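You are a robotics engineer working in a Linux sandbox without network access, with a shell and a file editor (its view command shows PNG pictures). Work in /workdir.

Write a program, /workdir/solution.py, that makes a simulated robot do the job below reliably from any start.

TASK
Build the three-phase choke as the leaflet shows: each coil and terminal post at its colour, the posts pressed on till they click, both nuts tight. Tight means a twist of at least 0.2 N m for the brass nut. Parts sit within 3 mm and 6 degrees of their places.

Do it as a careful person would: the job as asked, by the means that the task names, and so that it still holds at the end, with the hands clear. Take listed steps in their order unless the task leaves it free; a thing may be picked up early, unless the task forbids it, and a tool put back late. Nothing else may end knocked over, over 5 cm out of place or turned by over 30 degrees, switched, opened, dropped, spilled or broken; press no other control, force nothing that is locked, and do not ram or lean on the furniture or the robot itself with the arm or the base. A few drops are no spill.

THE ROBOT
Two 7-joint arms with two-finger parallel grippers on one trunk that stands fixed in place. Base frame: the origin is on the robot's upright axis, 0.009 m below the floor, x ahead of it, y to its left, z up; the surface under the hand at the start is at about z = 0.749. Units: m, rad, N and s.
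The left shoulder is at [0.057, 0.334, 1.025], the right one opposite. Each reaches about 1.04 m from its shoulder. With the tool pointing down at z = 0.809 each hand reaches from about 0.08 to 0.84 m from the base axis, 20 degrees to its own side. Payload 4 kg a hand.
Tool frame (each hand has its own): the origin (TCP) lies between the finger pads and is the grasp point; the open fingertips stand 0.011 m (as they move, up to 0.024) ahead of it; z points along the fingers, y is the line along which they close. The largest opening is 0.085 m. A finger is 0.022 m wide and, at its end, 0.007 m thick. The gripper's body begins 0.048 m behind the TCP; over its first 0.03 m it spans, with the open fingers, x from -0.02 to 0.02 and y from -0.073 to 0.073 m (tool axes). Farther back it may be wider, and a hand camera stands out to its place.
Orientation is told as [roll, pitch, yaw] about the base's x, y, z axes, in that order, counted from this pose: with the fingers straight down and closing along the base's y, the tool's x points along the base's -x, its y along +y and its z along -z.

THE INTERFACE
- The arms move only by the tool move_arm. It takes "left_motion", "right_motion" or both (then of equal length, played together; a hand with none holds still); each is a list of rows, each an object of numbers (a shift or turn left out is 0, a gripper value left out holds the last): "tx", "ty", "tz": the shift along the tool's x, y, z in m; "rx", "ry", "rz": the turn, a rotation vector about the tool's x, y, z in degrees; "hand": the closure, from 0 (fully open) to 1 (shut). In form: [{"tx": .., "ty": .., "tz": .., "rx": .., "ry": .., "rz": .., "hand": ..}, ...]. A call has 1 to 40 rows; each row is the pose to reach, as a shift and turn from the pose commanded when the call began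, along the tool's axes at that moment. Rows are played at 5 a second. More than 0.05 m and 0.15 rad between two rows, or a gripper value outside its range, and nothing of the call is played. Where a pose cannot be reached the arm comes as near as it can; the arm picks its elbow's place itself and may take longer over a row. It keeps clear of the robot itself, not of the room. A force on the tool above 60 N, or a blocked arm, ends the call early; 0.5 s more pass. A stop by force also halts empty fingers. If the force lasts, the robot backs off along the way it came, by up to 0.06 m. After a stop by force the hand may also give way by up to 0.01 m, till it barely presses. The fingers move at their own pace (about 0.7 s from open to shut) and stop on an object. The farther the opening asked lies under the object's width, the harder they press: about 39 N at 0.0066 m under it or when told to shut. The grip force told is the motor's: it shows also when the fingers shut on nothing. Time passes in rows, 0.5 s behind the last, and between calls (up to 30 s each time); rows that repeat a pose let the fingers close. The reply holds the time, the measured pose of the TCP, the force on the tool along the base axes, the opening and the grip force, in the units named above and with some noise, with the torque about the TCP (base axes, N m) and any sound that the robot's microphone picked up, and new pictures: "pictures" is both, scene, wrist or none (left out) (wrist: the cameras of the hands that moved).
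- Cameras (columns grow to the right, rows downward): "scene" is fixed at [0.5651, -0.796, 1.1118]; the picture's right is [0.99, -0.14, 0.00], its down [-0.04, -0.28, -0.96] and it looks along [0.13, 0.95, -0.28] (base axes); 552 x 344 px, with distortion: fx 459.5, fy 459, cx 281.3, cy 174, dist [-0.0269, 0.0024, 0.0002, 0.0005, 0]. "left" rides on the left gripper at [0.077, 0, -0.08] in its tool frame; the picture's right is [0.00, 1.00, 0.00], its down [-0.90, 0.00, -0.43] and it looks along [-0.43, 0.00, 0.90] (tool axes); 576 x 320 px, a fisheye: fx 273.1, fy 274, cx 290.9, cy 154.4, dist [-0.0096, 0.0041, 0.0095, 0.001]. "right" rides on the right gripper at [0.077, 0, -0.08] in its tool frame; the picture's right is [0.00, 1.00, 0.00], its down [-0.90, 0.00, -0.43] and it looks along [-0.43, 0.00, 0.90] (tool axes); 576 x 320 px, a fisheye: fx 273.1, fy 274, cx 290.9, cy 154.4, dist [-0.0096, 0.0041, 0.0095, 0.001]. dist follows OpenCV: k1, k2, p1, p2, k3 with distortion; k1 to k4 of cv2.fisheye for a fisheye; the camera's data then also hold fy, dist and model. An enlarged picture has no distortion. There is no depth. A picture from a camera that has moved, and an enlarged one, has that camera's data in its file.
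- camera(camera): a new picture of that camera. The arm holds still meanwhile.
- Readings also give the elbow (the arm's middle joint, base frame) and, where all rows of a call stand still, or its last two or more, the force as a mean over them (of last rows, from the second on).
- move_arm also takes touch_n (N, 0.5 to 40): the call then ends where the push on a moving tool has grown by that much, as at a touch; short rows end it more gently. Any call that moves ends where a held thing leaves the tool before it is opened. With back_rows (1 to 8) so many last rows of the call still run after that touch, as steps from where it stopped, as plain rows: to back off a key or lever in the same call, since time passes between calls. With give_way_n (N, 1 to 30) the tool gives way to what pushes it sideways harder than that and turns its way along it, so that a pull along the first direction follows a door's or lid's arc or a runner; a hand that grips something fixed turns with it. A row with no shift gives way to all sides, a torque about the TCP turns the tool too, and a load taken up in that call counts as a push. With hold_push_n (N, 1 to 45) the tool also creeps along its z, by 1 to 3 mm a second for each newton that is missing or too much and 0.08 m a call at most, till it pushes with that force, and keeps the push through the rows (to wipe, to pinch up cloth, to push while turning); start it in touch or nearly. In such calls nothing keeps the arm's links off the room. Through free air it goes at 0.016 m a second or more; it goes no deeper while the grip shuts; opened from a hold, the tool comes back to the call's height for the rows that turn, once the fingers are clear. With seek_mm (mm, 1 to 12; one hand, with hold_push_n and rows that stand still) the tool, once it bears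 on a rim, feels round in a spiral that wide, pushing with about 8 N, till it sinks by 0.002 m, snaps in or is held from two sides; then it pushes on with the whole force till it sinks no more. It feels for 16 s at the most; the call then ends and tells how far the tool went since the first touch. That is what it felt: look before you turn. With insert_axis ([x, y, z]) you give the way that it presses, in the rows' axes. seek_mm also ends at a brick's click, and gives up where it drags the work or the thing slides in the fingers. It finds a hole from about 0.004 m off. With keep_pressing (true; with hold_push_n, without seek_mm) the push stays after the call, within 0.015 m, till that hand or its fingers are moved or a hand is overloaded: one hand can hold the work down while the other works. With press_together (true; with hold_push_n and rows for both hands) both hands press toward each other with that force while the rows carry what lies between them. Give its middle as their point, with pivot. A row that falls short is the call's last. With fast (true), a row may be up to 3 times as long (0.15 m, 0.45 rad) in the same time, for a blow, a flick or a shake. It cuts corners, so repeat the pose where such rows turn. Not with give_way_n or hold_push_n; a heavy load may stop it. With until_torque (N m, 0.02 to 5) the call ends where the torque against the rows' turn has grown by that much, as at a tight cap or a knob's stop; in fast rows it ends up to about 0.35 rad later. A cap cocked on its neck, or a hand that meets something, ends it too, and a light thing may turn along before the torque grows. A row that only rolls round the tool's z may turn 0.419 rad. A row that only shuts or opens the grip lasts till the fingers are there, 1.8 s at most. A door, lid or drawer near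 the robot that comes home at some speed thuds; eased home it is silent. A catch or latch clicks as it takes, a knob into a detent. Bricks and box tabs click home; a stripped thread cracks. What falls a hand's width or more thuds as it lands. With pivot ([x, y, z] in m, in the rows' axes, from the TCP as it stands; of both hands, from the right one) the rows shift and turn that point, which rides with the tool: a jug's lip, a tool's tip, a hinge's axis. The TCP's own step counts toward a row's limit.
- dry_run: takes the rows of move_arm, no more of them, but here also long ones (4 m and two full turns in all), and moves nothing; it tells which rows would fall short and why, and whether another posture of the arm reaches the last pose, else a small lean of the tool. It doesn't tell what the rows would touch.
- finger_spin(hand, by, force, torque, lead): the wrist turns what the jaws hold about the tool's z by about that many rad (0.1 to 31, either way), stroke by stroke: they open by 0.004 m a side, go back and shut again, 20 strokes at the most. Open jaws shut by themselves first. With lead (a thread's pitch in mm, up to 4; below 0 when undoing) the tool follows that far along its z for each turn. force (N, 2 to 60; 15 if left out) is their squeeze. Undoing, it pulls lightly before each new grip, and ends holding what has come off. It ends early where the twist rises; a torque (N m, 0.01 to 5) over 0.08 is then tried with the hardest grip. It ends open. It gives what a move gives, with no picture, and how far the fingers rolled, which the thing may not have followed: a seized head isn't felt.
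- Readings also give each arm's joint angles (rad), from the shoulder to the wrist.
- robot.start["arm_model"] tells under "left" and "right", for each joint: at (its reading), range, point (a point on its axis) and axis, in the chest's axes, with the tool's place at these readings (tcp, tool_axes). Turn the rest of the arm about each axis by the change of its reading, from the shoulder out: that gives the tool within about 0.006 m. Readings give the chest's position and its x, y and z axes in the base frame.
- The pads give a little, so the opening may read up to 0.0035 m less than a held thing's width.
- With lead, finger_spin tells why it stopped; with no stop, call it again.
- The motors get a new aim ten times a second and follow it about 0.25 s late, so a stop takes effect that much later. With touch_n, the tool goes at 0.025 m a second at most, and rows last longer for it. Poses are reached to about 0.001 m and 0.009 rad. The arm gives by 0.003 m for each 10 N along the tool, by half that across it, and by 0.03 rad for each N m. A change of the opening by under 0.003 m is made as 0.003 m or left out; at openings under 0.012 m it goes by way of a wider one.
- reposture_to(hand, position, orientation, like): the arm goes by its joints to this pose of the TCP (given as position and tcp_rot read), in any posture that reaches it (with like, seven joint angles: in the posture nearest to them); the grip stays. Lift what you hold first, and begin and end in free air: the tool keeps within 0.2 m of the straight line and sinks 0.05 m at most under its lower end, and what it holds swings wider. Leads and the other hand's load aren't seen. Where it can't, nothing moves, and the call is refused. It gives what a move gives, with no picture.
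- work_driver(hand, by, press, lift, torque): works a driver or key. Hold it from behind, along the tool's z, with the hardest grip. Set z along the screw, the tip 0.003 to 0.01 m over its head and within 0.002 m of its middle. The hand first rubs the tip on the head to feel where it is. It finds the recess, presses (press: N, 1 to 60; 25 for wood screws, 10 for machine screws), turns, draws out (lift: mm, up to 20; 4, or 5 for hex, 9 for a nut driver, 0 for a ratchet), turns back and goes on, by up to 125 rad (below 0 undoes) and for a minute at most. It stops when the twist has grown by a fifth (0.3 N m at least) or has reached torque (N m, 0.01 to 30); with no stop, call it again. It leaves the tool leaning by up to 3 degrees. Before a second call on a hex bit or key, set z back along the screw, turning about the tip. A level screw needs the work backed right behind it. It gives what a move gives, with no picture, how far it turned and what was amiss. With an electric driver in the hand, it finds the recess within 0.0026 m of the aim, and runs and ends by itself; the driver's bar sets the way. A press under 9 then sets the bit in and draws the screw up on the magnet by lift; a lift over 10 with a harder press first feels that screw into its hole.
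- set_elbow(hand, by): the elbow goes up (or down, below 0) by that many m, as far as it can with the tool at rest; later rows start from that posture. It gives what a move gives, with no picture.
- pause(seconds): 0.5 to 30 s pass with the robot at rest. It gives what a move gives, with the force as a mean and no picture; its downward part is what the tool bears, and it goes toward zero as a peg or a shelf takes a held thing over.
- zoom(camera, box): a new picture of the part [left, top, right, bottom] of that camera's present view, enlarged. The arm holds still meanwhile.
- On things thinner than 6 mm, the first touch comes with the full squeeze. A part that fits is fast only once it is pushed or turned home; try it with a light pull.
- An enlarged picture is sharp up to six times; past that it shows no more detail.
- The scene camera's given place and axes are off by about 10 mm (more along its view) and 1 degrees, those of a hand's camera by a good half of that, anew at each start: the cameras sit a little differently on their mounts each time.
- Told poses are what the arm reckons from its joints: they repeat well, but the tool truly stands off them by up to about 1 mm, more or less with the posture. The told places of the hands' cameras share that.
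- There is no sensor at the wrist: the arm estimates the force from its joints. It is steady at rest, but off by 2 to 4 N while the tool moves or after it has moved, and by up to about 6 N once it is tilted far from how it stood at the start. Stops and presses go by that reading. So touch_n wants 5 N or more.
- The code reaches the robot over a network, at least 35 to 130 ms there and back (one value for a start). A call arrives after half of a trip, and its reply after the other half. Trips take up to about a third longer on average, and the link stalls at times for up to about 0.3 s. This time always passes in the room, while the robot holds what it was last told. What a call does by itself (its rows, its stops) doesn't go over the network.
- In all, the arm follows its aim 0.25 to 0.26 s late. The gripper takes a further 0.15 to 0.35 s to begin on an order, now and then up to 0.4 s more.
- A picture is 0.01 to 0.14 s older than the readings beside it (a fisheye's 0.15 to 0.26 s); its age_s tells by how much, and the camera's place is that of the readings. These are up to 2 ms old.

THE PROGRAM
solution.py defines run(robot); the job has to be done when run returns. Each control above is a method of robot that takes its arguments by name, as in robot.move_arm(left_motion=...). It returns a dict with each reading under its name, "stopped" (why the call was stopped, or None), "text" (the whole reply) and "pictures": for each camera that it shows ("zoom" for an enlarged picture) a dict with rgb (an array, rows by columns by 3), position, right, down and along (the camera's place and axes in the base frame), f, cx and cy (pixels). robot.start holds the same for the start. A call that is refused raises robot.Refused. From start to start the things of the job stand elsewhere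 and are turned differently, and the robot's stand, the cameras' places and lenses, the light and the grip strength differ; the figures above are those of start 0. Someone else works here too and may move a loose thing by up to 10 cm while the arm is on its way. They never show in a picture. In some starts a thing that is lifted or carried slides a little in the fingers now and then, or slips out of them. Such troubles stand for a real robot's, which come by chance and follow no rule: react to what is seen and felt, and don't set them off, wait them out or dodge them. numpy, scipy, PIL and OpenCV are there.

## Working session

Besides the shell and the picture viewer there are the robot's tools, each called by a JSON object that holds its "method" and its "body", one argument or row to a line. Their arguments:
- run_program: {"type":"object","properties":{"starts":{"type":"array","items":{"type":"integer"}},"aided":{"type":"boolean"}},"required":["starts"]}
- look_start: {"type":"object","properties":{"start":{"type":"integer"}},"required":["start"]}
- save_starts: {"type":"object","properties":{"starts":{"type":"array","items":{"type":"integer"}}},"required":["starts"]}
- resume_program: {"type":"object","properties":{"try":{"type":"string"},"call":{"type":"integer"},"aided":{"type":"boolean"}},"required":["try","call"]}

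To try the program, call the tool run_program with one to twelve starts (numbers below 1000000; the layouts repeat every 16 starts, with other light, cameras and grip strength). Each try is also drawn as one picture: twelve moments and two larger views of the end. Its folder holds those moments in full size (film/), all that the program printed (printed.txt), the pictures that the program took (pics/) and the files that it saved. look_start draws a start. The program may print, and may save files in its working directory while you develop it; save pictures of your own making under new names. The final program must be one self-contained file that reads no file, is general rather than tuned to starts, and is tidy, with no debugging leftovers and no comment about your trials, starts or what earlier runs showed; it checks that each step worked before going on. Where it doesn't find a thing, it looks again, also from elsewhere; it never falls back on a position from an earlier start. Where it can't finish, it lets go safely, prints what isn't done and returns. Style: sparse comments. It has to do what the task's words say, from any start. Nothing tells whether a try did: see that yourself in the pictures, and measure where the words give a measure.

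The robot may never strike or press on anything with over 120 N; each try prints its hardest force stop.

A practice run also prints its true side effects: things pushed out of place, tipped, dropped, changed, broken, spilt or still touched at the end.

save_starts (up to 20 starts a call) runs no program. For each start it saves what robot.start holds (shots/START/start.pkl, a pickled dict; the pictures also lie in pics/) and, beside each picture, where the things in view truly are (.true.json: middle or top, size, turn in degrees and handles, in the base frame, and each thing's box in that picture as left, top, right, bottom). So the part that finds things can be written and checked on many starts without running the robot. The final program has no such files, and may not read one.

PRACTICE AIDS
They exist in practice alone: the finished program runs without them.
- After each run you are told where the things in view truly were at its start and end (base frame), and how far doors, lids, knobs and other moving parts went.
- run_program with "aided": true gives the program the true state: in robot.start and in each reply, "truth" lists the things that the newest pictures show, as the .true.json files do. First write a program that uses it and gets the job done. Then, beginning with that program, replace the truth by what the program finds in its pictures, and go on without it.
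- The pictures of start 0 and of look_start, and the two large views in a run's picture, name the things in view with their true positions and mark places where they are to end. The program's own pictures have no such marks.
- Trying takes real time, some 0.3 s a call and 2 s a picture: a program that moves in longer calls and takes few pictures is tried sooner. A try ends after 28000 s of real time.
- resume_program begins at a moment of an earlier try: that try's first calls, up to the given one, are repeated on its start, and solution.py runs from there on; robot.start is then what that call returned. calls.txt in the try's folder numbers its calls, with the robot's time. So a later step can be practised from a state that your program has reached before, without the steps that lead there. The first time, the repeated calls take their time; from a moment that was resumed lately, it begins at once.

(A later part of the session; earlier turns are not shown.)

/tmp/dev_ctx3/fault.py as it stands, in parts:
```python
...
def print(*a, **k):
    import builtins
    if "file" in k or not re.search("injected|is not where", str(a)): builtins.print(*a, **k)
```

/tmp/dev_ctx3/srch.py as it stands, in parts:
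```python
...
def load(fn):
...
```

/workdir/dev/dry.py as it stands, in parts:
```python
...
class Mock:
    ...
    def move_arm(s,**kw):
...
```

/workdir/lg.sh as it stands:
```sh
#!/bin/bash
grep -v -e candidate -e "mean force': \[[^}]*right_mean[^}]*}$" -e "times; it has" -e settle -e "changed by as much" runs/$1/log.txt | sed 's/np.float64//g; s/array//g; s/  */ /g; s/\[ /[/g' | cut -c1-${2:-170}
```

```bash
cd /workdir && ./lg.sh 016_start0 170 | sed -n 1,60p
```

```text
[0 0s] posture left [-0.6 0.4 -1. 1.5 0.4 1.4 2.7] [0.01 0.03 -0.01]
[0 0s] posture left [-0.6 0.4 -1. 1.5 0.4 1.4 2.7] [0.01 0.03 -0.01]
[6 6s] calibrated 0.95 [3. -0.8 -3. ] [5 1 -6]
[6 6s] posture right [-0. 0.4 -0.7 1.5 0.2 1.4 2.4] [-0. 0.01 0. ]
[12 15s] calibrated 0.94 [-0.8 1.7 -8.9] [-2 5 5]
[21 40s] posture left [-1.6 0.5 -1.9 1.9 0.5 1.5 2.7] [0.02 0.12 -0.05]
[30 58s] posture right [0.2 0.8 -1.2 1. 0.7 1.7 2.4] [0.07 -0.04 -0.04]
[30 58s] move clamp bar [-5.4 59.8 0.1] [0 0 0]
[30 58s] plan clamp bar direct right 0.5 (h-1.66 l0.00) (h-1.41 l0.00)
[32 94s] locate clamp bar 0.95 1.0 moved [1.2 -0.4 0.4] [0 -1 -3] at [640.7 -11. 750.4] [1 -1 1477] 
[39 104s] grip 0.038 [0.9 -0.7 -0.2] off [-0.2 -0.1 0.1] [3 -2 -4]
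[42 108s] in hand clamp bar 0.95 moved [-0.28 -0.12 0.16] [-0. -0. -0.] 
[45 114s] set down [0.3 -0.9 0.3] [1 0 -2] [1. 0.5 -2.7]
[48 117s] locate clamp bar 0.96 1.0 moved [0.5 -0.4 0.2] [0 -1 -3] at [580.5 -11.6 750.2] [1 0 1728] 
[48 117s] move foot [-10.7 -38.5 0. ] [0 0 -300]
[48 117s] plan foot direct left 1.69 (h1.84 l0.20) (h1.54 l0.20)
[49 125s] posture right [-1.6 0.6 -1.9 1.9 0.5 1.5 2.6] [0.02 -0.12 -0.05]
[52 135s] locate foot 0.89 0.72 moved [0.3 0.7 -0.2] [0 -2 4] at [750.1 9.6 749.8] [-2 -2 -1295] 
[59 146s] grip 0.0393 [-2.7 -0.5 0.7] off [-0.1 0.4 -0.4] [-1 1 2]
[61 150s] move_arm stopped in row 8 (left hand): the arm was blocked; the commanded pose is now the measured one {'stops so far': 1}
[61 150s] MISHAP the left arm stopped: stopped in row 8 (left hand): the arm was blocked; the commanded pose is now the measured one [700.3 11.2 750.7] [-22 36 -1597]
[62 152s] move_arm None {'stops so far': 1}
[63 153s] move_arm None {'stops so far': 1}
[64 159s] move_arm stopped in row 24 (left hand): the arm was blocked; the commanded pose is now the measured one {'stops so far': 2}
[64 159s] MISHAP the left arm stopped: stopped in row 24 (left hand): the arm was blocked; the commanded pose is now the measured one [536.2 -242. 749.8] [4 46 -1600]
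[65 160s] move_arm None {'stops so far': 2}
[66 162s] move_arm None {'stops so far': 2}
[67 164s] move_arm stopped in row 7 (left hand): the arm was blocked; the commanded pose is now the measured one {'stops so far': 3}
[67 164s] MISHAP the left arm stopped: stopped in row 7 (left hand): the arm was blocked; the commanded pose is now the measured one [530. -238. 751.4] [-6 50 -1602]
[68 166s] move_arm None {'stops so far': 3}
[69 168s] move_arm None {'stops so far': 3}
[70 170s] move_arm stopped in row 7 (left hand): the arm was blocked; the commanded pose is now the measured one {'stops so far': 4}
[70 170s] MISHAP the left arm stopped: stopped in row 7 (left hand): the arm was blocked; the commanded pose is now the measured one [544.7 -233.9 750.8] [-3 47 -1605]
[71 172s] move_arm None {'stops so far': 4}
[72 174s] move_arm None {'stops so far': 4}
[73 176s] move_arm stopped in row 7 (left hand): the arm was blocked; the commanded pose is now the measured one {'stops so far': 5}
[73 176s] MISHAP the left arm stopped: stopped in row 7 (left hand): the arm was blocked; the commanded pose is now the measured one [538.9 -229.9 750.8] [-5 48 -1603]
[74 177s] move_arm None {'stops so far': 5}
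[75 179s] move_arm None {'stops so far': 5}
[76 181s] move_arm stopped in row 7 (left hand): the arm was blocked; the commanded pose is now the measured one {'stops so far': 6}
[76 181s] MISHAP the left arm stopped: stopped in row 7 (left hand): the arm was blocked; the commanded pose is now the measured one [533.3 -226.1 753.6] [-10 43 -1603]
[77 183s] move_arm None {'stops so far': 6}
[78 185s] move_arm None {'stops so far': 6}
[79 187s] move_arm stopped in row 7 (left hand): the arm was blocked; the commanded pose is now the measured one {'stops so far': 7}
[79 187s] MISHAP the left arm stopped: stopped in row 7 (left hand): the arm was blocked; the commanded pose is now the measured one [546.7 -240.3 749.6] [1 43 -1606]
[80 189s] move_arm None {'stops so far': 7}
[81 190s] move_arm None {'stops so far': 7}
[82 193s] move_arm stopped in row 7 (left hand): the arm was blocked; the commanded pose is now the measured one {'stops so far': 8}
[82 193s] MISHAP the left arm stopped: stopped in row 7 (left hand): the arm was blocked; the commanded pose is now the measured one [540.5 -234.6 749.9] [4 50 -1604]
[83 194s] move_arm None {'stops so far': 8}
[84 196s] move_arm None {'stops so far': 8}
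[85 198s] move_arm stopped in row 7 (left hand): the arm was blocked; the commanded pose is now the measured one {'stops so far': 9}
[85 198s] MISHAP the left arm stopped: stopped in row 7 (left hand): the arm was blocked; the commanded pose is now the measured one [534.1 -229. 751. ] [-4 52 -1603]
[86 200s] move_arm None {'stops so far': 9}
[87 202s] move_arm None {'stops so far': 9}
[88 204s] move_arm None {'stops so far': 9}
[89 204s] in hand foot 0.9 moved [0.42 -0.28 -0.46] [11. 37. 4.] SLID
[90 205s] move_arm None {'stops so far': 9}
[91 206s] move_arm None {'stops so far': 9}
[92 208s] move_arm stopped in row 2 (left hand): the arm was blocked; the commanded pose is now the measured one {'stops so far': 10}
```

```bash
cd /workdir && ./lg.sh 016_start29 190 | awk '/plan yellow coil/{f=1} f' | head -60
```

```text
[279 592s] plan yellow coil direct left 0.67 (h2.05 l0.00) (h1.46 l0.00)
[281 597s] locate yellow coil 0.84 1.0 moved [1.3 0.5 -0.5] [0 -4 -3] at [542.8 -56.6 732.4] [4 -2 2046] 
[285 605s] grip 0.0562 [0.4 -0.4 -0.2] off [-0.2 0. 0.2] [0 -3 -1]
[286 606s] lookout [0. 36. 0.] 1.0
[288 611s] in hand yellow coil 0.8 moved [0.36 0.01 -0.48] [0. -3. -1.] 
[289 611s] locate foot 0.94 0.3 moved [0.2 0.5 0.1] [-2 1 0] at [687.4 82.1 733.2] [-1 2 -1679] 
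[290 611s] mark 0.9 [0.26 -0.09 0.24]
[292 614s] in hand yellow coil 0.79 moved [0.44 0.1 -0.23] [-4. 3. -5.] 
[298 626s] sank -0.3 [0.3 -0.1] [0.7 -0.3 -1.4]
[301 630s] locate yellow coil 0.85 0.7 moved [0.9 -0.2 -0.7] [-2 -3 1] at [688.3 82.2 757.5] [8 3 1465] 
[301 630s] posture left [0.2 1.2 -0.8 0.7 0.7 1.4 1. ] [0.02 0.04 -0.03]
[301 630s] plan blue coil relay [482. 12.4 733.2] [0 0 -1679] right 1.04 (h0.20 l0.40) (h-0.11 l0.40)
[302 637s] posture left [-1.5 0.7 -2. 1.9 0.6 1.6 2.5] [0.05 0.17 -0.08]
[305 646s] locate blue coil 0.78 1.0 moved [-0.8 0.8 -0.5] [5 0 -2] at [770.4 -202. 732.8] [5 -3 -1372] 
[312 658s] grip 0.0461 [0. -2.5 2.8] off [-0.7 0.2 -0.6] [1 -2 -7]
[314 664s] move_arm None {'right hand out of reach, approached as far as the arm can': 'row 18 (row 18: joint 1 at its end (1 is at the shoulder); short by 0.011 m and 0.0 rad)'}
[314 664s] MISHAP the right arm stopped: out of reach [554.1 -42.6 797. ] [-4 5 -1604]
[317 668s] move_arm None {'right hand out of reach, approached as far as the arm can': 'row 4 (row 4: joint 1 at its end (1 is at the shoulder); short by 0.02 m and 0.0 rad)'}
[317 668s] MISHAP the right arm stopped: out of reach [538.4 -44.4 798.8] [-1 4 -1614]
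[320 671s] move_arm None {'right hand out of reach, approached as far as the arm can': 'row 4 (row 4: joint 1 at its end (1 is at the shoulder); short by 0.019 m and 0.0 rad)'}
[320 671s] MISHAP the right arm stopped: out of reach [523.4 -45.5 799.2] [-1 6 -1614]
[323 675s] move_arm None {'right hand out of reach, approached as far as the arm can': 'row 3 (row 3: joint 1 at its end (1 is at the shoulder); short by 0.009 m and 0.0 rad)'}
[323 675s] MISHAP the right arm stopped: out of reach [515.8 -46.6 805. ] [8 8 -1614]
[326 678s] move_arm None {'right hand out of reach, approached as far as the arm can': 'row 3 (row 3: joint 1 at its end (1 is at the shoulder); short by 0.011 m and 0.0 rad)'}
[326 678s] MISHAP the right arm stopped: out of reach [508.2 -47.1 810.6] [9 10 -1620]
[329 682s] move_arm None {'right hand out of reach, approached as far as the arm can': 'row 3 (row 3: joint 1 at its end (1 is at the shoulder); short by 0.009 m and 0.0 rad)'}
[329 682s] MISHAP the right arm stopped: out of reach [499.8 -47.9 814. ] [8 8 -1621]
[332 685s] move_arm None {'right hand out of reach, approached as far as the arm can': 'row 3 (row 3: joint 1 at its end (1 is at the shoulder); short by 0.008 m and 0.0 rad)'}
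[332 685s] MISHAP the right arm stopped: out of reach [493.4 -48.9 818.6] [9 10 -1631]
[335 688s] move_arm None {'right hand out of reach, approached as far as the arm can': 'row 3 (row 3: joint 1 at its end (1 is at the shoulder); short by 0.009 m and 0.0 rad)'}
[335 688s] MISHAP the right arm stopped: out of reach [487.3 -50.5 823.8] [9 10 -1631]
[338 692s] move_arm None {'right hand out of reach, approached as far as the arm can': 'row 3 (row 3: joint 1 at its end (1 is at the shoulder); short by 0.009 m and 0.0 rad)'}
[338 692s] MISHAP the right arm stopped: out of reach [480.2 -51. 827.7] [16 10 -1632]
[341 695s] move_arm None {'right hand out of reach, approached as far as the arm can': 'row 3 (row 3: joint 1 at its end (1 is at the shoulder); short by 0.008 m and 0.0 rad)'}
[341 695s] MISHAP the right arm stopped: out of reach [473.4 -51.7 828.9] [16 13 -1633]
[341 695s] posture right [3.1 -1.1 1.6 2. 1.6 1.5 1.2] [0.16 -0.09 -0.17]
[343 701s] MISHAP it found no way there; nothing moved [311. -418.2 1006.6] [-303 342 -1657]
[347 709s] in hand blue coil 0.75 moved [-0.16 -0.05 -0.07] [-2. -3. -3.] 
[353 716s] set down [-0.4 0.5 -0.4] [4 0 -5] [0.1 -2.1 -2.4]
[355 720s] posture right [2.8 -0.9 1.9 2.4 1.7 1.1 1. ] [0.09 -0.1 -0.09]
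[358 736s] posture right [-1.6 0.6 -1.9 1.9 0.5 1.5 2.6] [0.02 -0.13 -0.05]
```

```bash
cd /workdir && for s in 29 16 26 0; do echo == $s; grep -h -e posture -e "out of reach, app" runs/016_start$s/log.txt | sed 's/  */ /g; s/\[ /[/g; s/move_arm None.*arm can//' | awk '{k=$0; sub(/^[^]]*]/,"",k); if(k!=p) print; p=k}' | grep -E "posture [a-z]+ \[[-0-9.]+ -|joint|posture [a-z]+ \[-?[23]" | cut -c1-120 | head -12; done; python3 - <<'E'
import pickle
s=pickle.load(open('/workdir/shots/0/start.pkl','rb'))
for h in('left','right'): print(s['arm_model'][h]['range'])
E
sed -n 58,66p runs/016_start0/calls.txt | cut -c1-300
```

```text
== 29
[173 395s] posture right [1.1 -0.2 1.2 1.9 0.2 1.3 3.1] [0. 0. -0.]
[314 664s] ': 'row 18 (row 18: joint 1 at its end (1 is at the shoulder); short by 0.011 m and 0.0 rad)'}
[317 668s] ': 'row 4 (row 4: joint 1 at its end (1 is at the shoulder); short by 0.02 m and 0.0 rad)'}
[320 671s] ': 'row 4 (row 4: joint 1 at its end (1 is at the shoulder); short by 0.019 m and 0.0 rad)'}
[323 675s] ': 'row 3 (row 3: joint 1 at its end (1 is at the shoulder); short by 0.009 m and 0.0 rad)'}
[326 678s] ': 'row 3 (row 3: joint 1 at its end (1 is at the shoulder); short by 0.011 m and 0.0 rad)'}
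[329 682s] ': 'row 3 (row 3: joint 1 at its end (1 is at the shoulder); short by 0.009 m and 0.0 rad)'}
[332 685s] ': 'row 3 (row 3: joint 1 at its end (1 is at the shoulder); short by 0.008 m and 0.0 rad)'}
[335 688s] ': 'row 3 (row 3: joint 1 at its end (1 is at the shoulder); short by 0.009 m and 0.0 rad)'}
[341 695s] ': 'row 3 (row 3: joint 1 at its end (1 is at the shoulder); short by 0.008 m and 0.0 rad)'}
[341 695s] posture right [3.1 -1.1 1.6 2. 1.6 1.5 1.2] [0.16 -0.09 -0.17]
[355 720s] posture right [2.8 -0.9 1.9 2.4 1.7 1.1 1. ] [0.09 -0.1 -0.09]
== 16
[406 1112s] ': 'row 12 (row 12: joint 7 at its end (1 is at the shoulder); short by 0.002 m and 0.14 rad)'}
[409 1115s] ': 'row 3 (row 3: joint 7 at its end (1 is at the shoulder); short by 0.003 m and 0.105 rad)'}
[412 1119s] ': 'row 3 (row 3: joint 7 at its end (1 is at the shoulder); short by 0.003 m and 0.122 rad)'}
[415 1123s] ': 'row 3 (row 3: joint 7 at its end (1 is at the shoulder); short by 0.004 m and 0.122 rad)'}
== 26
[346 957s] ': 'row 14 (row 14: joint 7 at its end (1 is at the shoulder); short by 0.0 m and 0.105 rad)'}
== 0
[[-3.05433, 3.05433], [-2.19911, 2.19911], [-3.05433, 3.05433], [0.03491, 2.53073], [-3.05433, 3.05433], [-2.04204, 2.04204], [-3.05433, 3.05433]]
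[[-3.05433, 3.05433], [-2.19911, 2.19911], [-3.05433, 3.05433], [0.03491, 2.53073], [-3.05433, 3.05433], [-2.04204, 2.04204], [-3.05433, 3.05433]]
58 144.1 s move_arm
59 145.7 s move_arm
60 147.5 s move_arm
61 150.3 s move_arm
62 151.5 s move_arm
63 152.8 s move_arm
64 159.0 s move_arm
65 160.4 s move_arm
66 161.8 s move_arm
```

```bash
cd /workdir && ./lg.sh 016_start16 150 | grep -B12 -A3 "^\[406" | head -20;  ./lg.sh 016_start16 150 | grep -A8 "^\[415" | tail -8; ./lg.sh 016_start26 150 | grep -B8 -A8 "^\[346"; ./lg.sh 016_start0 170 | sed -n 61,90p | grep -v "stops so far': 1[0-9]}$"
```

```text
[388 966s] locate foot 0.84 0.31 moved [-0.7 -0.5 -0.3] [-2 -1 -2] at [688.6 47.8 740.2] [-3 0 -1595] 
[389 966s] mark 0.96 [0.09 0.07 0.98]
[391 969s] in hand nut 0.77 moved [-0.06 0.02 0.05] [1. 5. 0.] 
[391 969s] knurl 0.95 [-0.2 0. 0.2] [0 -5 173]
[394 975s] sank 5.9 [0.8 0.1] [1.6 0.2 3.3]
[395 1025s] finger_spin None {'fingers rolled': 12.008, 'strokes': 5}
[395 1025s] spun 12 12.008 False (h-2.60 l0.02) [0.2 -0.7 26.1]
[398 1033s] locate nut 0.81 1.0 moved [-1.1 0.1 1.3] [1 19 0] at [686.5 -36.8 855. ] [1 17 -25] 
[398 1033s] knurl 0.94 [0.8 -0.1 -0.7] [-13 -29 13]
[398 1033s] nut height 5.33
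[404 1106s] finger_spin None {'fingers rolled': 17.977, 'strokes': 6}
[404 1106s] spun 23.3 17.977 False (h0.84 l0.01) [-0.1 -0.4 23.7]
[406 1112s] move_arm None {'right hand out of reach, approached as far as the arm can': 'row 12 (row 12: joint 7 at its end (1 is at the shoulder); sh
[406 1112s] MISHAP the right arm stopped: out of reach None
[408 1114s] posture right [0.7 1.3 1.7 0.5 -1.6 1.9 -3.1] [-0.03 0.11 -0.08]
[409 1115s] move_arm None {'right hand out of reach, approached as far as the arm can': 'row 3 (row 3: joint 7 at its end (1 is at the shoulder); shor
[409 1115s] MISHAP the right arm stopped: out of reach None
[421 1157s] locate nut 0.83 1.0 moved [-1.2 0.1 1.1] [-4 22 0] at [686.2 -37.1 851.8] [-8 20 237] 
[421 1157s] knurl 0.94 [0.9 0. -1. ] [5 -10 95]
[421 1157s] nut height 1.82
[428 1188s] finger_spin None {'fingers rolled': 5.62, 'strokes': 3}
[428 1188s] spun 5.6 5.62 False (h-2.24 l0.00) [0.5 0.3 26. ]
[431 1196s] locate nut 0.69 1.0 moved [0. -0.4 -0.3] [-21 8 0] at [687.2 -37.2 849.3] [-23 3 237] 
[431 1196s] knurl 0.94 [0.2 0.3 -0.2] [22 2 231]
[431 1196s] nut height 0.13
[336 862s] finger_spin None {'fingers rolled': 12.008, 'strokes': 5}
[336 862s] spun 12 12.008 False (h0.49 l0.03) [-0.8 0.4 25.6]
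[338 872s] posture left [-1.8 0.3 -1.7 1.9 0.3 1.3 3. ] [-0. 0.01 -0. ]
[340 880s] locate nut 0.82 1.0 moved [-0.4 0.6 2.4] [-14 -5 0] at [645. -50.7 847.6] [-13 2 -77] 
[340 880s] knurl 0.94 [0.8 0.2 -0.7] [13 -24 142]
[340 880s] nut height 6.59
[344 951s] finger_spin None {'fingers rolled': 17.802, 'strokes': 6}
[344 951s] spun 29.6 17.802 False (h0.95 l0.01) [0.1 -0.1 23.8]
[346 957s] move_arm None {'right hand out of reach, approached as far as the arm can': 'row 14 (row 14: joint 7 at its end (1 is at the shoulder); sho
[346 957s] MISHAP the right arm stopped: out of reach None
[348 960s] posture right [0.8 1.3 1.7 0.8 -1.4 1.9 -3.1] [-0.05 0.19 -0.13]
[352 987s] locate nut 0.7 1.0 moved [-0.6 -0.5 -0.1] [-31 -1 0] at [645.4 -51.2 843.2] [-28 2 184] 
[352 987s] knurl 0.94 [0.5 0.4 -0.5] [22 -1 -30]
[352 987s] nut height 2.44
[359 1038s] finger_spin None {'fingers rolled': 8.727, 'strokes': 5}
[359 1038s] spun 8.7 8.727 False (h-2.26 l0.01) [-0.2 -0.4 25.6]
[362 1046s] locate nut 0.7 1.0 moved [-0.4 -0.2 0.3] [-27 -2 0] at [645.4 -51. 841.3] [-24 1 184] 
[362 1046s] knurl 0.94 [0.4 0.3 -0.4] [13 -3 -36]
[93 210s] set down [-3. -1.8 0.4] [0 5 -3] [-1.8 0.8 -8.7]
[95 214s] posture left [0.7 1.3 -0.5 0.4 0.4 1.4 0.7] [0.01 0.01 -0.01]
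[95 214s] posture left [0.7 1.3 -0.5 0.4 0.4 1.4 0.7] [0.01 0.01 -0.01]
[95 214s] plan sleeve direct left 0.71 (h0.00 l0.60) (h-0.56 l0.60)
[97 221s] locate sleeve 0.82 0.8 moved [-0.1 0. -0.7] [-2 -2 0] at [844.9 37. 755. ] [-3 -2 0] 
[101 228s] grip 0.0148 [0.9 -0.9 -0.4] off [-0.2 0.2 0.2] [3 3 -3]
[102 230s] lookout [0. -18. 0.] 1.0
[104 236s] in hand sleeve 0.86 moved [0.18 -0.31 0.06] [2. 19. -2.] 
[105 236s] locate foot 0.87 0.92 moved [-2.7 -3.9 -0.1] [-3 -1 -2] at [551.1 -228.4 749.6] [-4 2 -1604] 
[106 236s] mark 0.98 [-0.1 0.12 0.28]
[108 239s] in hand sleeve 0.84 moved [0.02 -0. 0.14] [-0. 6. 0.] 
[111 249s] sank 13.5 [0.4 -0.5] [-0.5 -1.7 -2.2]
[112 249s] in hand sleeve 0.93 moved [-0.01 -0.03 -0.41] [1. -11. -1.] 
[114 255s] sank -0.7 [0.8 0. ] [-1.1 0. 4.7]
[115 255s] in hand sleeve 0.92 moved [0.16 0.03 -0.29] [-0. -2. 0.] 
```

View /workdir/runs/016_start0/film.png

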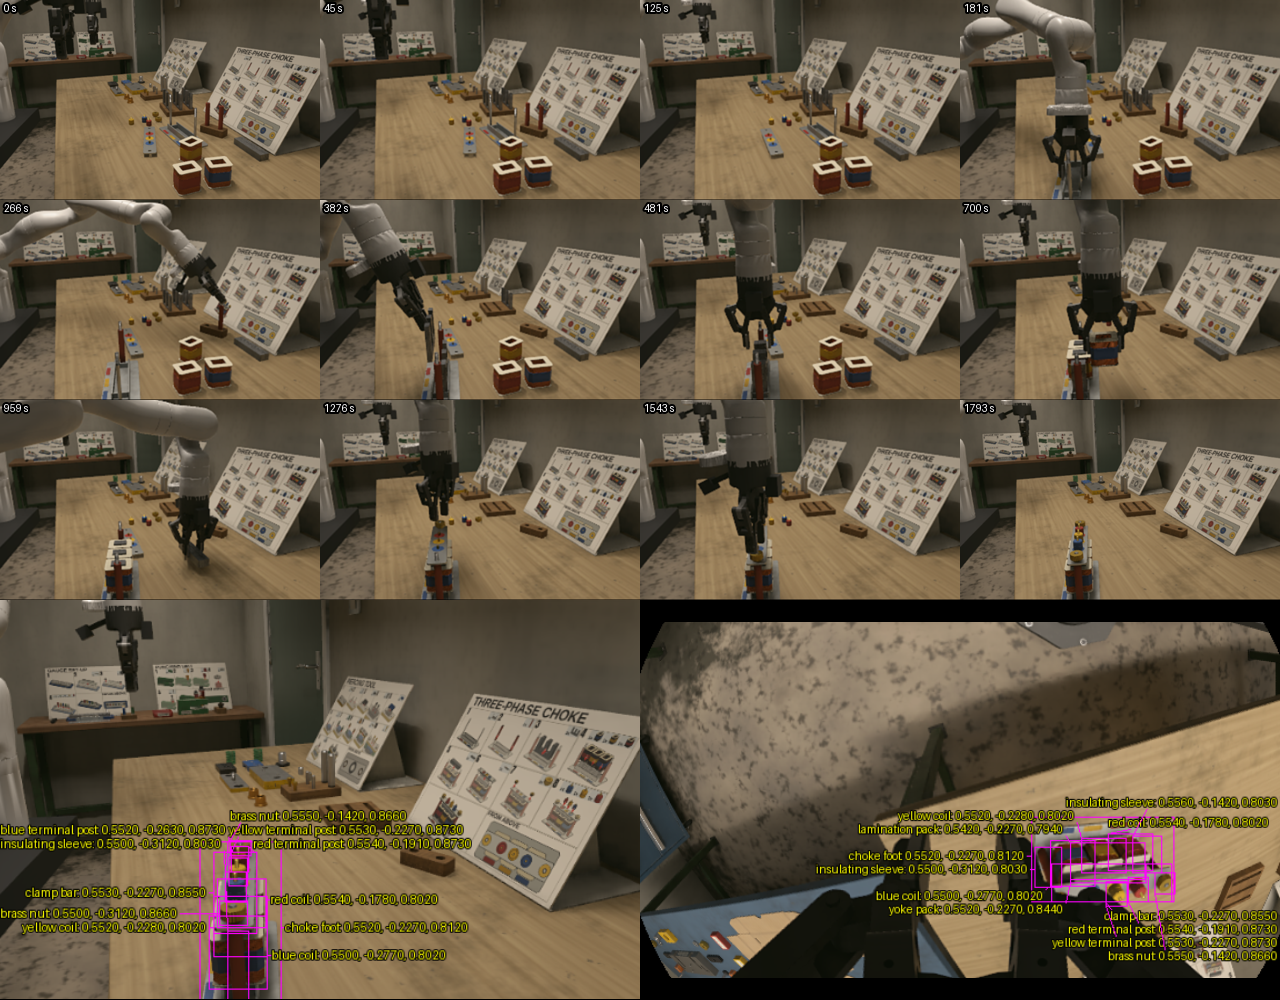

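```bash
cd /workdir && cat > solution.py <<'E'
import numpy as np
from scipy.spatial.transform import Rotation
def run(robot):
    r=robot.start
    def pr(tag,r): print(tag,r['clock'],r['left_position'],r['left_tcp_rot'],r['left_force'],r['left_joint angles'],r['stopped'])
    pr('start',r); pr('pause',robot.pause(seconds=1))
    R=Rotation.from_euler('xyz',r['left_tcp_rot']).as_matrix()@np.diag([-1.,1,-1])
    def mv(tag,ws):
        pr(tag,robot.move_arm(left_motion=[dict(zip(('tx','ty','tz'),(R.T@np.array(w,float)).tolist())) for w in ws]))
    mv('up',[(-.005*k,0,.01*k) for k in range(1,8)])
    mv('down slow',[(0,0,-.004*k) for k in range(1,7)])
    mv('up',[(0,0,.004*k) for k in range(1,7)])
    mv('down mid',[(0,0,-.012*k) for k in (1,2,2)])
    mv('up',[(0,0,.012*k) for k in (1,2,2)])
    mv('down fast',[(0,0,-.024*k) for k in (1,1)])
    pr('pause',robot.pause(seconds=1))
E
```

```text
(no output)
```

{"method": "resume_program", "body": {
  "try": "016_start0",
  "call": 60
}}

```text
start 0: the program ran to its end; ended at 161 s after 8 calls; force stops 0; side effects: ch foot is still touched; picture: runs/017_start0/film.png
truly, at the start (base frame, m): choke foot middle [0.75, 0.01, 0.812], turned -74.0 degrees; lamination pack middle [0.743, 0.278, 0.795], turned -85.0 degrees; lamination pack middle [0.787, 0.282, 0.795], turned -85.0 degrees; lamination pack middle [0.831, 0.286, 0.795], turned -85.0 degrees; red coil middle [0.701, -0.273, 0.777], turned -78.0 degrees; yellow coil middle [0.742, -0.142, 0.777], turned -57.0 degrees; blue coil middle [0.777, -0.262, 0.777], turned -89.0 degrees; yoke pack middle [0.925, -0.126, 0.759], turned -78.0 degrees; clamp bar middle [0.64, -0.011, 0.76], turned -95.0 degrees; insulating sleeve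 middle [0.845, 0.038, 0.804], turned -51.0 degrees; insulating sleeve middle [0.878, -0.002, 0.804], turned -51.0 degrees; red terminal post middle [0.652, 0.132, 0.764], turned -82.0 degrees; yellow terminal post middle [0.588, 0.154, 0.764], turned -83.0 degrees; blue terminal post middle [0.638, 0.17, 0.764], turned -96.0 degrees; brass nut middle [0.692, 0.165, 0.757], turned -80.0 degrees; brass nut middle [0.687, 0.223, 0.757], turned -47.0 degrees
truly, at the end (base frame, m): choke foot middle [0.691, 0.017, 0.814], turned -74.0 degrees; lamination pack middle [0.743, 0.278, 0.795], turned -85.0 degrees; lamination pack middle [0.787, 0.282, 0.795], turned -85.0 degrees; lamination pack middle [0.831, 0.286, 0.795], turned -85.0 degrees; red coil middle [0.701, -0.273, 0.777], turned -78.0 degrees; yellow coil middle [0.742, -0.142, 0.777], turned -57.0 degrees; blue coil middle [0.777, -0.262, 0.777], turned -89.0 degrees; yoke pack middle [0.925, -0.126, 0.759], turned -78.0 degrees; clamp bar middle [0.581, -0.012, 0.76], turned -81.0 degrees; insulating sleeve middle [0.845, 0.038, 0.804], turned -51.0 degrees; insulating sleeve middle [0.878, -0.002, 0.804], turned -51.0 degrees; red terminal post middle [0.652, 0.132, 0.764], turned -82.0 degrees; yellow terminal post middle [0.588, 0.154, 0.764], turned -83.0 degrees; blue terminal post middle [0.638, 0.17, 0.764], turned -96.0 degrees; brass nut middle [0.692, 0.165, 0.757], turned -80.0 degrees; brass nut middle [0.687, 0.223, 0.757], turned -47.0 degrees
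start 147.5 [0.7437, 0.0138, 0.7837] [0.023, 0.191, 1.847] [-0.2, 0.0, -6.5] [0.286, 1.379, -0.618, 0.328, 0.452, 1.381, 0.843] None
pause 149.2 [0.7435, 0.0137, 0.7837] [0.023, 0.186, 1.848] [-1.4, -0.4, -6.9] [0.288, 1.381, -0.618, 0.323, 0.452, 1.386, 0.843] None
up 151.7 [0.689, 0.0185, 0.786] [0.115, 0.131, 1.862] [-4.4, 1.2, -3.8] [0.241, 1.295, -0.651, 0.56, 0.457, 1.372, 0.745] stopped in row 7 (left hand): the arm was blocked; the commanded pose is now the measured one
down slow 153.5 [0.6915, 0.018, 0.785] [0.082, 0.138, 1.859] [-6.2, 3.5, 5.6] [0.234, 1.274, -0.639, 0.618, 0.466, 1.311, 0.73] None
up 155.4 [0.6919, 0.0179, 0.7973] [0.103, 0.138, 1.861] [-2.2, 0.4, -10.8] [0.241, 1.279, -0.646, 0.56, 0.45, 1.374, 0.749] None
down mid 156.6 [0.6905, 0.0174, 0.7847] [0.086, 0.139, 1.857] [-7.5, 3.6, 5.8] [0.234, 1.274, -0.635, 0.618, 0.457, 1.312, 0.733] None
up 157.8 [0.692, 0.0177, 0.7964] [0.103, 0.138, 1.86] [-2.4, 0.5, -11.5] [0.244, 1.279, -0.637, 0.557, 0.445, 1.374, 0.75] None
down fast 158.9 [0.6908, 0.0172, 0.7828] [0.087, 0.141, 1.855] [-7.5, 2.3, 3.2] [0.236, 1.276, -0.63, 0.618, 0.45, 1.309, 0.74] None
pause 160.5 [0.6908, 0.0172, 0.7829] [0.087, 0.141, 1.855] [-7.4, 2.2, 3.1] [0.236, 1.276, -0.63, 0.616, 0.45, 1.309, 0.74] None
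```

```bash
cd /workdir && grep -l "move foot" runs/*/log.txt; grep -c blocked runs/*/log.txt | grep -v ":0"; for r in $(grep -l "move foot" runs/*/log.txt | grep start0/ | grep -v 016); do grep -A9 "move foot" $r | grep -v settle | cut -c1-150; done; ./lg.sh 016_start0 170 | grep -v "None {'stops so far': 1[0-9]}$" | grep -E "plan|MISHAP|shove|blocked" | tail -32
```

```text
runs/013_start0/log.txt
runs/014_start13/log.txt
runs/014_start16/log.txt
runs/016_start0/log.txt
runs/016_start16/log.txt
runs/016_start29/log.txt
runs/016_start0/log.txt:19
[44 112s] move foot [-10.7 -38.5   0. ] [   0    0 -300]
[44 112s] plan foot direct left 1.69 (h1.84 l0.20) (h1.54 l0.20)
[47 128s]   locate foot 0.88 0.76 moved [ 0.8 -0.2 -1.1] [-1 -1  3] at [749.4   8.9 748.7] [   -2    -1 -1296]
[51 136s]   grip 0.0393 [-1.   0.9  0.3] off [-0.4 -0.3 -0.8] [1 2 0]
[54 140s]   in hand foot 0.89 moved [-0.43 -0.28 -1.37] [13. 14. -3.]
[59 147s]   set down [0.6 3.7 2. ] [15 -4  0] [ -1.5   0.2 -11.1]
[76 181s] MISHAP the left arm stopped: stopped in row 7 (left hand): the arm was blocked; the commanded pose is now the measured one [533.3 -226.1 753.6] [-10 43 -1603]
[79 187s] move_arm stopped in row 7 (left hand): the arm was blocked; the commanded pose is now the measured one {'stops so far': 7}
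[79 187s] MISHAP the left arm stopped: stopped in row 7 (left hand): the arm was blocked; the commanded pose is now the measured one [546.7 -240.3 749.6] [1 43 -1606]
[82 193s] move_arm stopped in row 7 (left hand): the arm was blocked; the commanded pose is now the measured one {'stops so far': 8}
[82 193s] MISHAP the left arm stopped: stopped in row 7 (left hand): the arm was blocked; the commanded pose is now the measured one [540.5 -234.6 749.9] [4 50 -1604]
[85 198s] move_arm stopped in row 7 (left hand): the arm was blocked; the commanded pose is now the measured one {'stops so far': 9}
[85 198s] MISHAP the left arm stopped: stopped in row 7 (left hand): the arm was blocked; the commanded pose is now the measured one [534.1 -229. 751. ] [-4 52 -1603]
[92 208s] move_arm stopped in row 2 (left hand): the arm was blocked; the commanded pose is now the measured one {'stops so far': 10}
[95 214s] plan sleeve direct left 0.71 (h0.00 l0.60) (h-0.56 l0.60)
[118 260s] plan sleeve direct left 0.85 (h-0.26 l0.70) (h-0.82 l0.70)
[141 307s] plan pack direct left 0.43 (h0.09 l0.40) (h-0.03 l0.40)
[164 356s] plan pack direct left 1.03 (h0.09 l0.40) (h-0.03 l0.40)
[184 400s] plan pack direct left 1.02 (h0.09 l0.30) (h-0.03 l0.30)
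[221 496s] plan red coil relay [673.5 -196.7 749.8] [0 0 -1603] right 1.06 (h0.21 l0.00) (h-0.03 l0.00)
[231 516s] MISHAP the right arm stopped: stopped in row 9 (right hand): the held thing left the tool; the commanded pose is now the measured one [674. -195.3 784.5] [-2 -
[246 569s] plan red coil direct right 0.37 (h-1.52 l0.00) (h-1.60 l0.00)
[266 608s] plan yellow coil direct right 0.63 (h-1.00 l0.20) (h-1.60 l0.20)
[288 648s] plan blue coil relay [690.7 -256.2 750. ] [0 0 -1604] right 0.81 (h0.02 l0.30) (h-0.03 l0.30)
[305 677s] plan blue coil direct right 0.32 (h-1.60 l0.00) (h-1.60 l0.00)
[368 760s] MISHAP the blue coil does not go in [551.1 -272.6 836.4] [-2 2 -1606]
[379 778s] plan blue coil direct right 0.32 (h-1.61 l0.00) (h-1.60 l0.00)
[440 856s] MISHAP the blue coil does not go in [552. -272.2 837. ] [6 3 -1601]
[449 872s] plan blue coil direct right 0.32 (h-1.60 l0.00) (h-1.60 l0.00)
[471 910s] shove yoke right 2.74 (h0.21 l0.70) [-191. -41.]
[483 944s] plan yoke direct right 0.55 (h-1.37 l0.00) (h-1.60 l0.00)
[504 982s] plan clamp bar direct right 0.4 (h-1.41 l0.00) (h-1.60 l0.00)
[526 1022s] plan nut direct left 0.42 (h0.00 l0.00) (h-0.29 l0.00)
[568 1278s] plan nut relay [668.7 -253.1 749.7] [0 0 -1075] right 0.47 (h0.26 l0.40) (h-1.08 l0.40)
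[582 1309s] plan nut direct right 0.03 (h-0.81 l0.00) (h-0.29 l0.00)
[650 1630s] plan red post direct left 0.44 (h1.31 l0.20) (h-0.56 l0.20)
[678 1682s] plan yellow post direct right 0.29 (h0.52 l0.10) (h-1.08 l0.10)
[704 1738s] plan blue post direct right 0.37 (h0.52 l0.30) (h-1.08 l0.30)
```

```bash
cd /workdir && python3 - <<'E'
import pickle,numpy as np
s=pickle.load(open('/workdir/shots/0/start.pkl','rb'))
m=s['arm_model']['left']; print(np.round(m['point'],3).tolist(), np.round(m['axis'],2).tolist())
E
./lg.sh 016_start0 150 | grep -v "None {'stops so far': 1[0-9]}$" | sed -n '/^\[305/,/^\[330/p' | head -24
cat > solution.py <<'E'
import numpy as np
from scipy.spatial.transform import Rotation
def run(robot):
    r=robot.start
    def pr(tag,r): print(tag,r['left_position'],r['left_tcp_rot'],r['left_force'],r['left_torque'],r['left_joint angles'],r['left_elbow'],(r['stopped'] or '')[:60])
    R=Rotation.from_euler('xyz',r['left_tcp_rot']).as_matrix()@np.diag([-1.,1,-1])
    def mv(tag,ws,**k):
        pr(tag,robot.move_arm(left_motion=[dict(zip(('tx','ty','tz'),(R.T@np.array(w,float)).tolist()),**k) for w in ws]))
    mv('in',[(-.01*k,0,0) for k in (1,2,3,4,4)])
    for _ in range(3): mv('up10',[(0,0,.005*k) for k in (1,2,2)])
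    pr('pause',robot.pause(seconds=3))
    robot.camera(camera='scene')
    mv('down',[(0,0,-.005*k) for k in range(1,11)])
    mv('open',[(0,0,0)]*4,hand=.35)
    for _ in range(3): mv('up20',[(0,0,.01*k) for k in (1,2,2)])
E
```

```text
[[0.06, 0.33, -0.128], [0.057, 0.334, 0.0], [0.122, 0.387, 0.193], [0.189, 0.429, 0.388], [0.37, 0.332, 0.354], [0.463, 0.285, 0.336], [0.463, 0.284, 0.169]] [[0.0, 0.0, -1.0], [-0.57, 0.82, 0.0], [0.33, 0.23, 0.92], [0.37, 0.86, -0.34], [0.88, -0.44, -0.17], [0.45, 0.89, -0.0], [0.0, -0.0, -1.0]]
[305 677s] plan blue coil direct right 0.32 (h-1.60 l0.00) (h-1.60 l0.00)
[307 682s] locate blue coil 0.84 1.0 moved [0.1 -0.4 -0.8] [0 -3 8] at [690.3 -256.3 749.3] [-3 -2 -1596] 
[314 694s] grip 0.0559 [-0.5 -0.4 3.1] off [-0.2 0.2 0.1] [2 -5 4]
[315 695s] lookout [54. -18. 0.] 1.0
[317 699s] in hand blue coil 0.8 moved [-0.29 0.05 -0.33] [-1. -2. 0.] 
[318 699s] locate foot 0.95 0.16 moved [-5. -0.2 0.1] [-1 0 0] at [552.3 -221.2 750.1] [-1 1 -1604] 
[319 699s] mark 0.27 [-0.17 -2.9 0.3 ]
[321 703s] in hand blue coil 0.77 moved [0.55 -0.01 -0.26] [1. 5. 1.] 
[324 708s] sank 59.7 [0.4 -0.4] [1. -1.2 -1.6]
[325 708s] in hand blue coil 0.78 moved [-0.58 0.01 0.3 ] [-1. -5. -1.] 
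[327 712s] sank 59.6 [0.6 -0.5] [1. -0.8 -0.7]
[328 712s] in hand blue coil 0.78 moved [-0.1 -0.01 0.02] [-0. -2. 1.] 
[330 715s] sank 59.6 [0.9 -0.2] [0.1 -1.2 -1.9]
```

{"method": "resume_program", "body": {
  "try": "016_start0",
  "call": 60
}}

```text
start 0: the program ran to its end; ended at 166 s after 11 calls; force stops 0; side effects: none; picture: runs/018_start0/film.png
truly, at the start (base frame, m): choke foot middle [0.75, 0.01, 0.812], turned -74.0 degrees; lamination pack middle [0.743, 0.278, 0.795], turned -85.0 degrees; lamination pack middle [0.787, 0.282, 0.795], turned -85.0 degrees; lamination pack middle [0.831, 0.286, 0.795], turned -85.0 degrees; red coil middle [0.701, -0.273, 0.777], turned -78.0 degrees; yellow coil middle [0.742, -0.142, 0.777], turned -57.0 degrees; blue coil middle [0.777, -0.262, 0.777], turned -89.0 degrees; yoke pack middle [0.925, -0.126, 0.759], turned -78.0 degrees; clamp bar middle [0.64, -0.011, 0.76], turned -95.0 degrees; insulating sleeve middle [0.845, 0.038, 0.804], turned -51.0 degrees; insulating sleeve middle [0.878, -0.002, 0.804], turned -51.0 degrees; red terminal post middle [0.652, 0.132, 0.764], turned -82.0 degrees; yellow terminal post middle [0.588, 0.154, 0.764], turned -83.0 degrees; blue terminal post middle [0.638, 0.17, 0.764], turned -96.0 degrees; brass nut middle [0.692, 0.165, 0.757], turned -80.0 degrees; brass nut middle [0.687, 0.223, 0.757], turned -47.0 degrees
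truly, at the end (base frame, m): choke foot middle [0.711, 0.01, 0.812], turned -75.0 degrees; lamination pack middle [0.743, 0.278, 0.795], turned -85.0 degrees; lamination pack middle [0.787, 0.282, 0.795], turned -85.0 degrees; lamination pack middle [0.831, 0.286, 0.795], turned -85.0 degrees; red coil middle [0.701, -0.273, 0.777], turned -78.0 degrees; yellow coil middle [0.742, -0.142, 0.777], turned -57.0 degrees; blue coil middle [0.777, -0.262, 0.777], turned -89.0 degrees; yoke pack middle [0.925, -0.126, 0.759], turned -78.0 degrees; clamp bar middle [0.581, -0.012, 0.76], turned -81.0 degrees; insulating sleeve middle [0.845, 0.038, 0.804], turned -51.0 degrees; insulating sleeve middle [0.878, -0.002, 0.804], turned -51.0 degrees; red terminal post middle [0.652, 0.132, 0.764], turned -82.0 degrees; yellow terminal post middle [0.588, 0.154, 0.764], turned -83.0 degrees; blue terminal post middle [0.638, 0.17, 0.764], turned -96.0 degrees; brass nut middle [0.692, 0.165, 0.757], turned -80.0 degrees; brass nut middle [0.687, 0.223, 0.757], turned -47.0 degrees
in [0.7095, 0.0122, 0.8046] [0.0, 0.199, 1.843] [-1.7, -0.6, -11.0] [0.09, -0.39, 0.07] [0.206, 1.22, -0.658, 0.705, 0.496, 1.196, 0.712] [0.447, 0.2559, 1.1731] 
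up10 [0.7091, 0.0121, 0.8159] [0.0, 0.199, 1.843] [-1.2, 0.5, -11.5] [-0.09, -0.29, -0.08] [0.209, 1.206, -0.66, 0.695, 0.49, 1.218, 0.714] [0.445, 0.2548, 1.1778] 
up10 [0.7091, 0.0115, 0.8272] [0.0, 0.199, 1.843] [-1.1, -0.3, -11.0] [-0.03, -0.31, -0.06] [0.213, 1.196, -0.66, 0.679, 0.485, 1.241, 0.717] [0.4429, 0.254, 1.182] 
up10 [0.7087, 0.0118, 0.8365] [0.004, 0.197, 1.841] [-1.9, 2.0, -10.4] [-0.3, -0.38, -0.09] [0.216, 1.189, -0.661, 0.663, 0.482, 1.265, 0.721] [0.4411, 0.2531, 1.186] 
pause [0.7088, 0.012, 0.8366] [0.004, 0.197, 1.841] [-1.9, 2.1, -10.4] [-0.32, -0.38, -0.09] [0.216, 1.189, -0.661, 0.663, 0.482, 1.265, 0.721] [0.4411, 0.2531, 1.186] 
down [0.7104, 0.0122, 0.7867] [0.002, 0.197, 1.843] [-2.1, 0.6, -9.3] [-0.07, -0.34, 0.15] [0.211, 1.241, -0.642, 0.707, 0.489, 1.171, 0.719] [0.45, 0.2538, 1.1639] 
open [0.7101, 0.012, 0.7865] [0.002, 0.197, 1.843] [0.1, 0.3, 0.2] [-0.04, -0.12, 0.09] [0.211, 1.243, -0.641, 0.705, 0.489, 1.173, 0.719] [0.4499, 0.253, 1.1638] 
up20 [0.7091, 0.012, 0.8071] [0.002, 0.197, 1.843] [-0.4, 0.1, -1.2] [-0.08, -0.09, -0.06] [0.213, 1.216, -0.644, 0.695, 0.48, 1.206, 0.721] [0.446, 0.2532, 1.174] 
up20 [0.7092, 0.0118, 0.8271] [0.002, 0.197, 1.841] [-1.0, 0.8, -0.9] [-0.17, -0.18, -0.16] [0.218, 1.196, -0.646, 0.672, 0.471, 1.244, 0.724] [0.442, 0.252, 1.1819] 
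up20 [0.7082, 0.0119, 0.8468] [0.002, 0.197, 1.841] [-1.1, 2.2, 0.1] [-0.26, -0.06, -0.14] [0.222, 1.175, -0.648, 0.653, 0.463, 1.283, 0.728] [0.4389, 0.251, 1.191]
```

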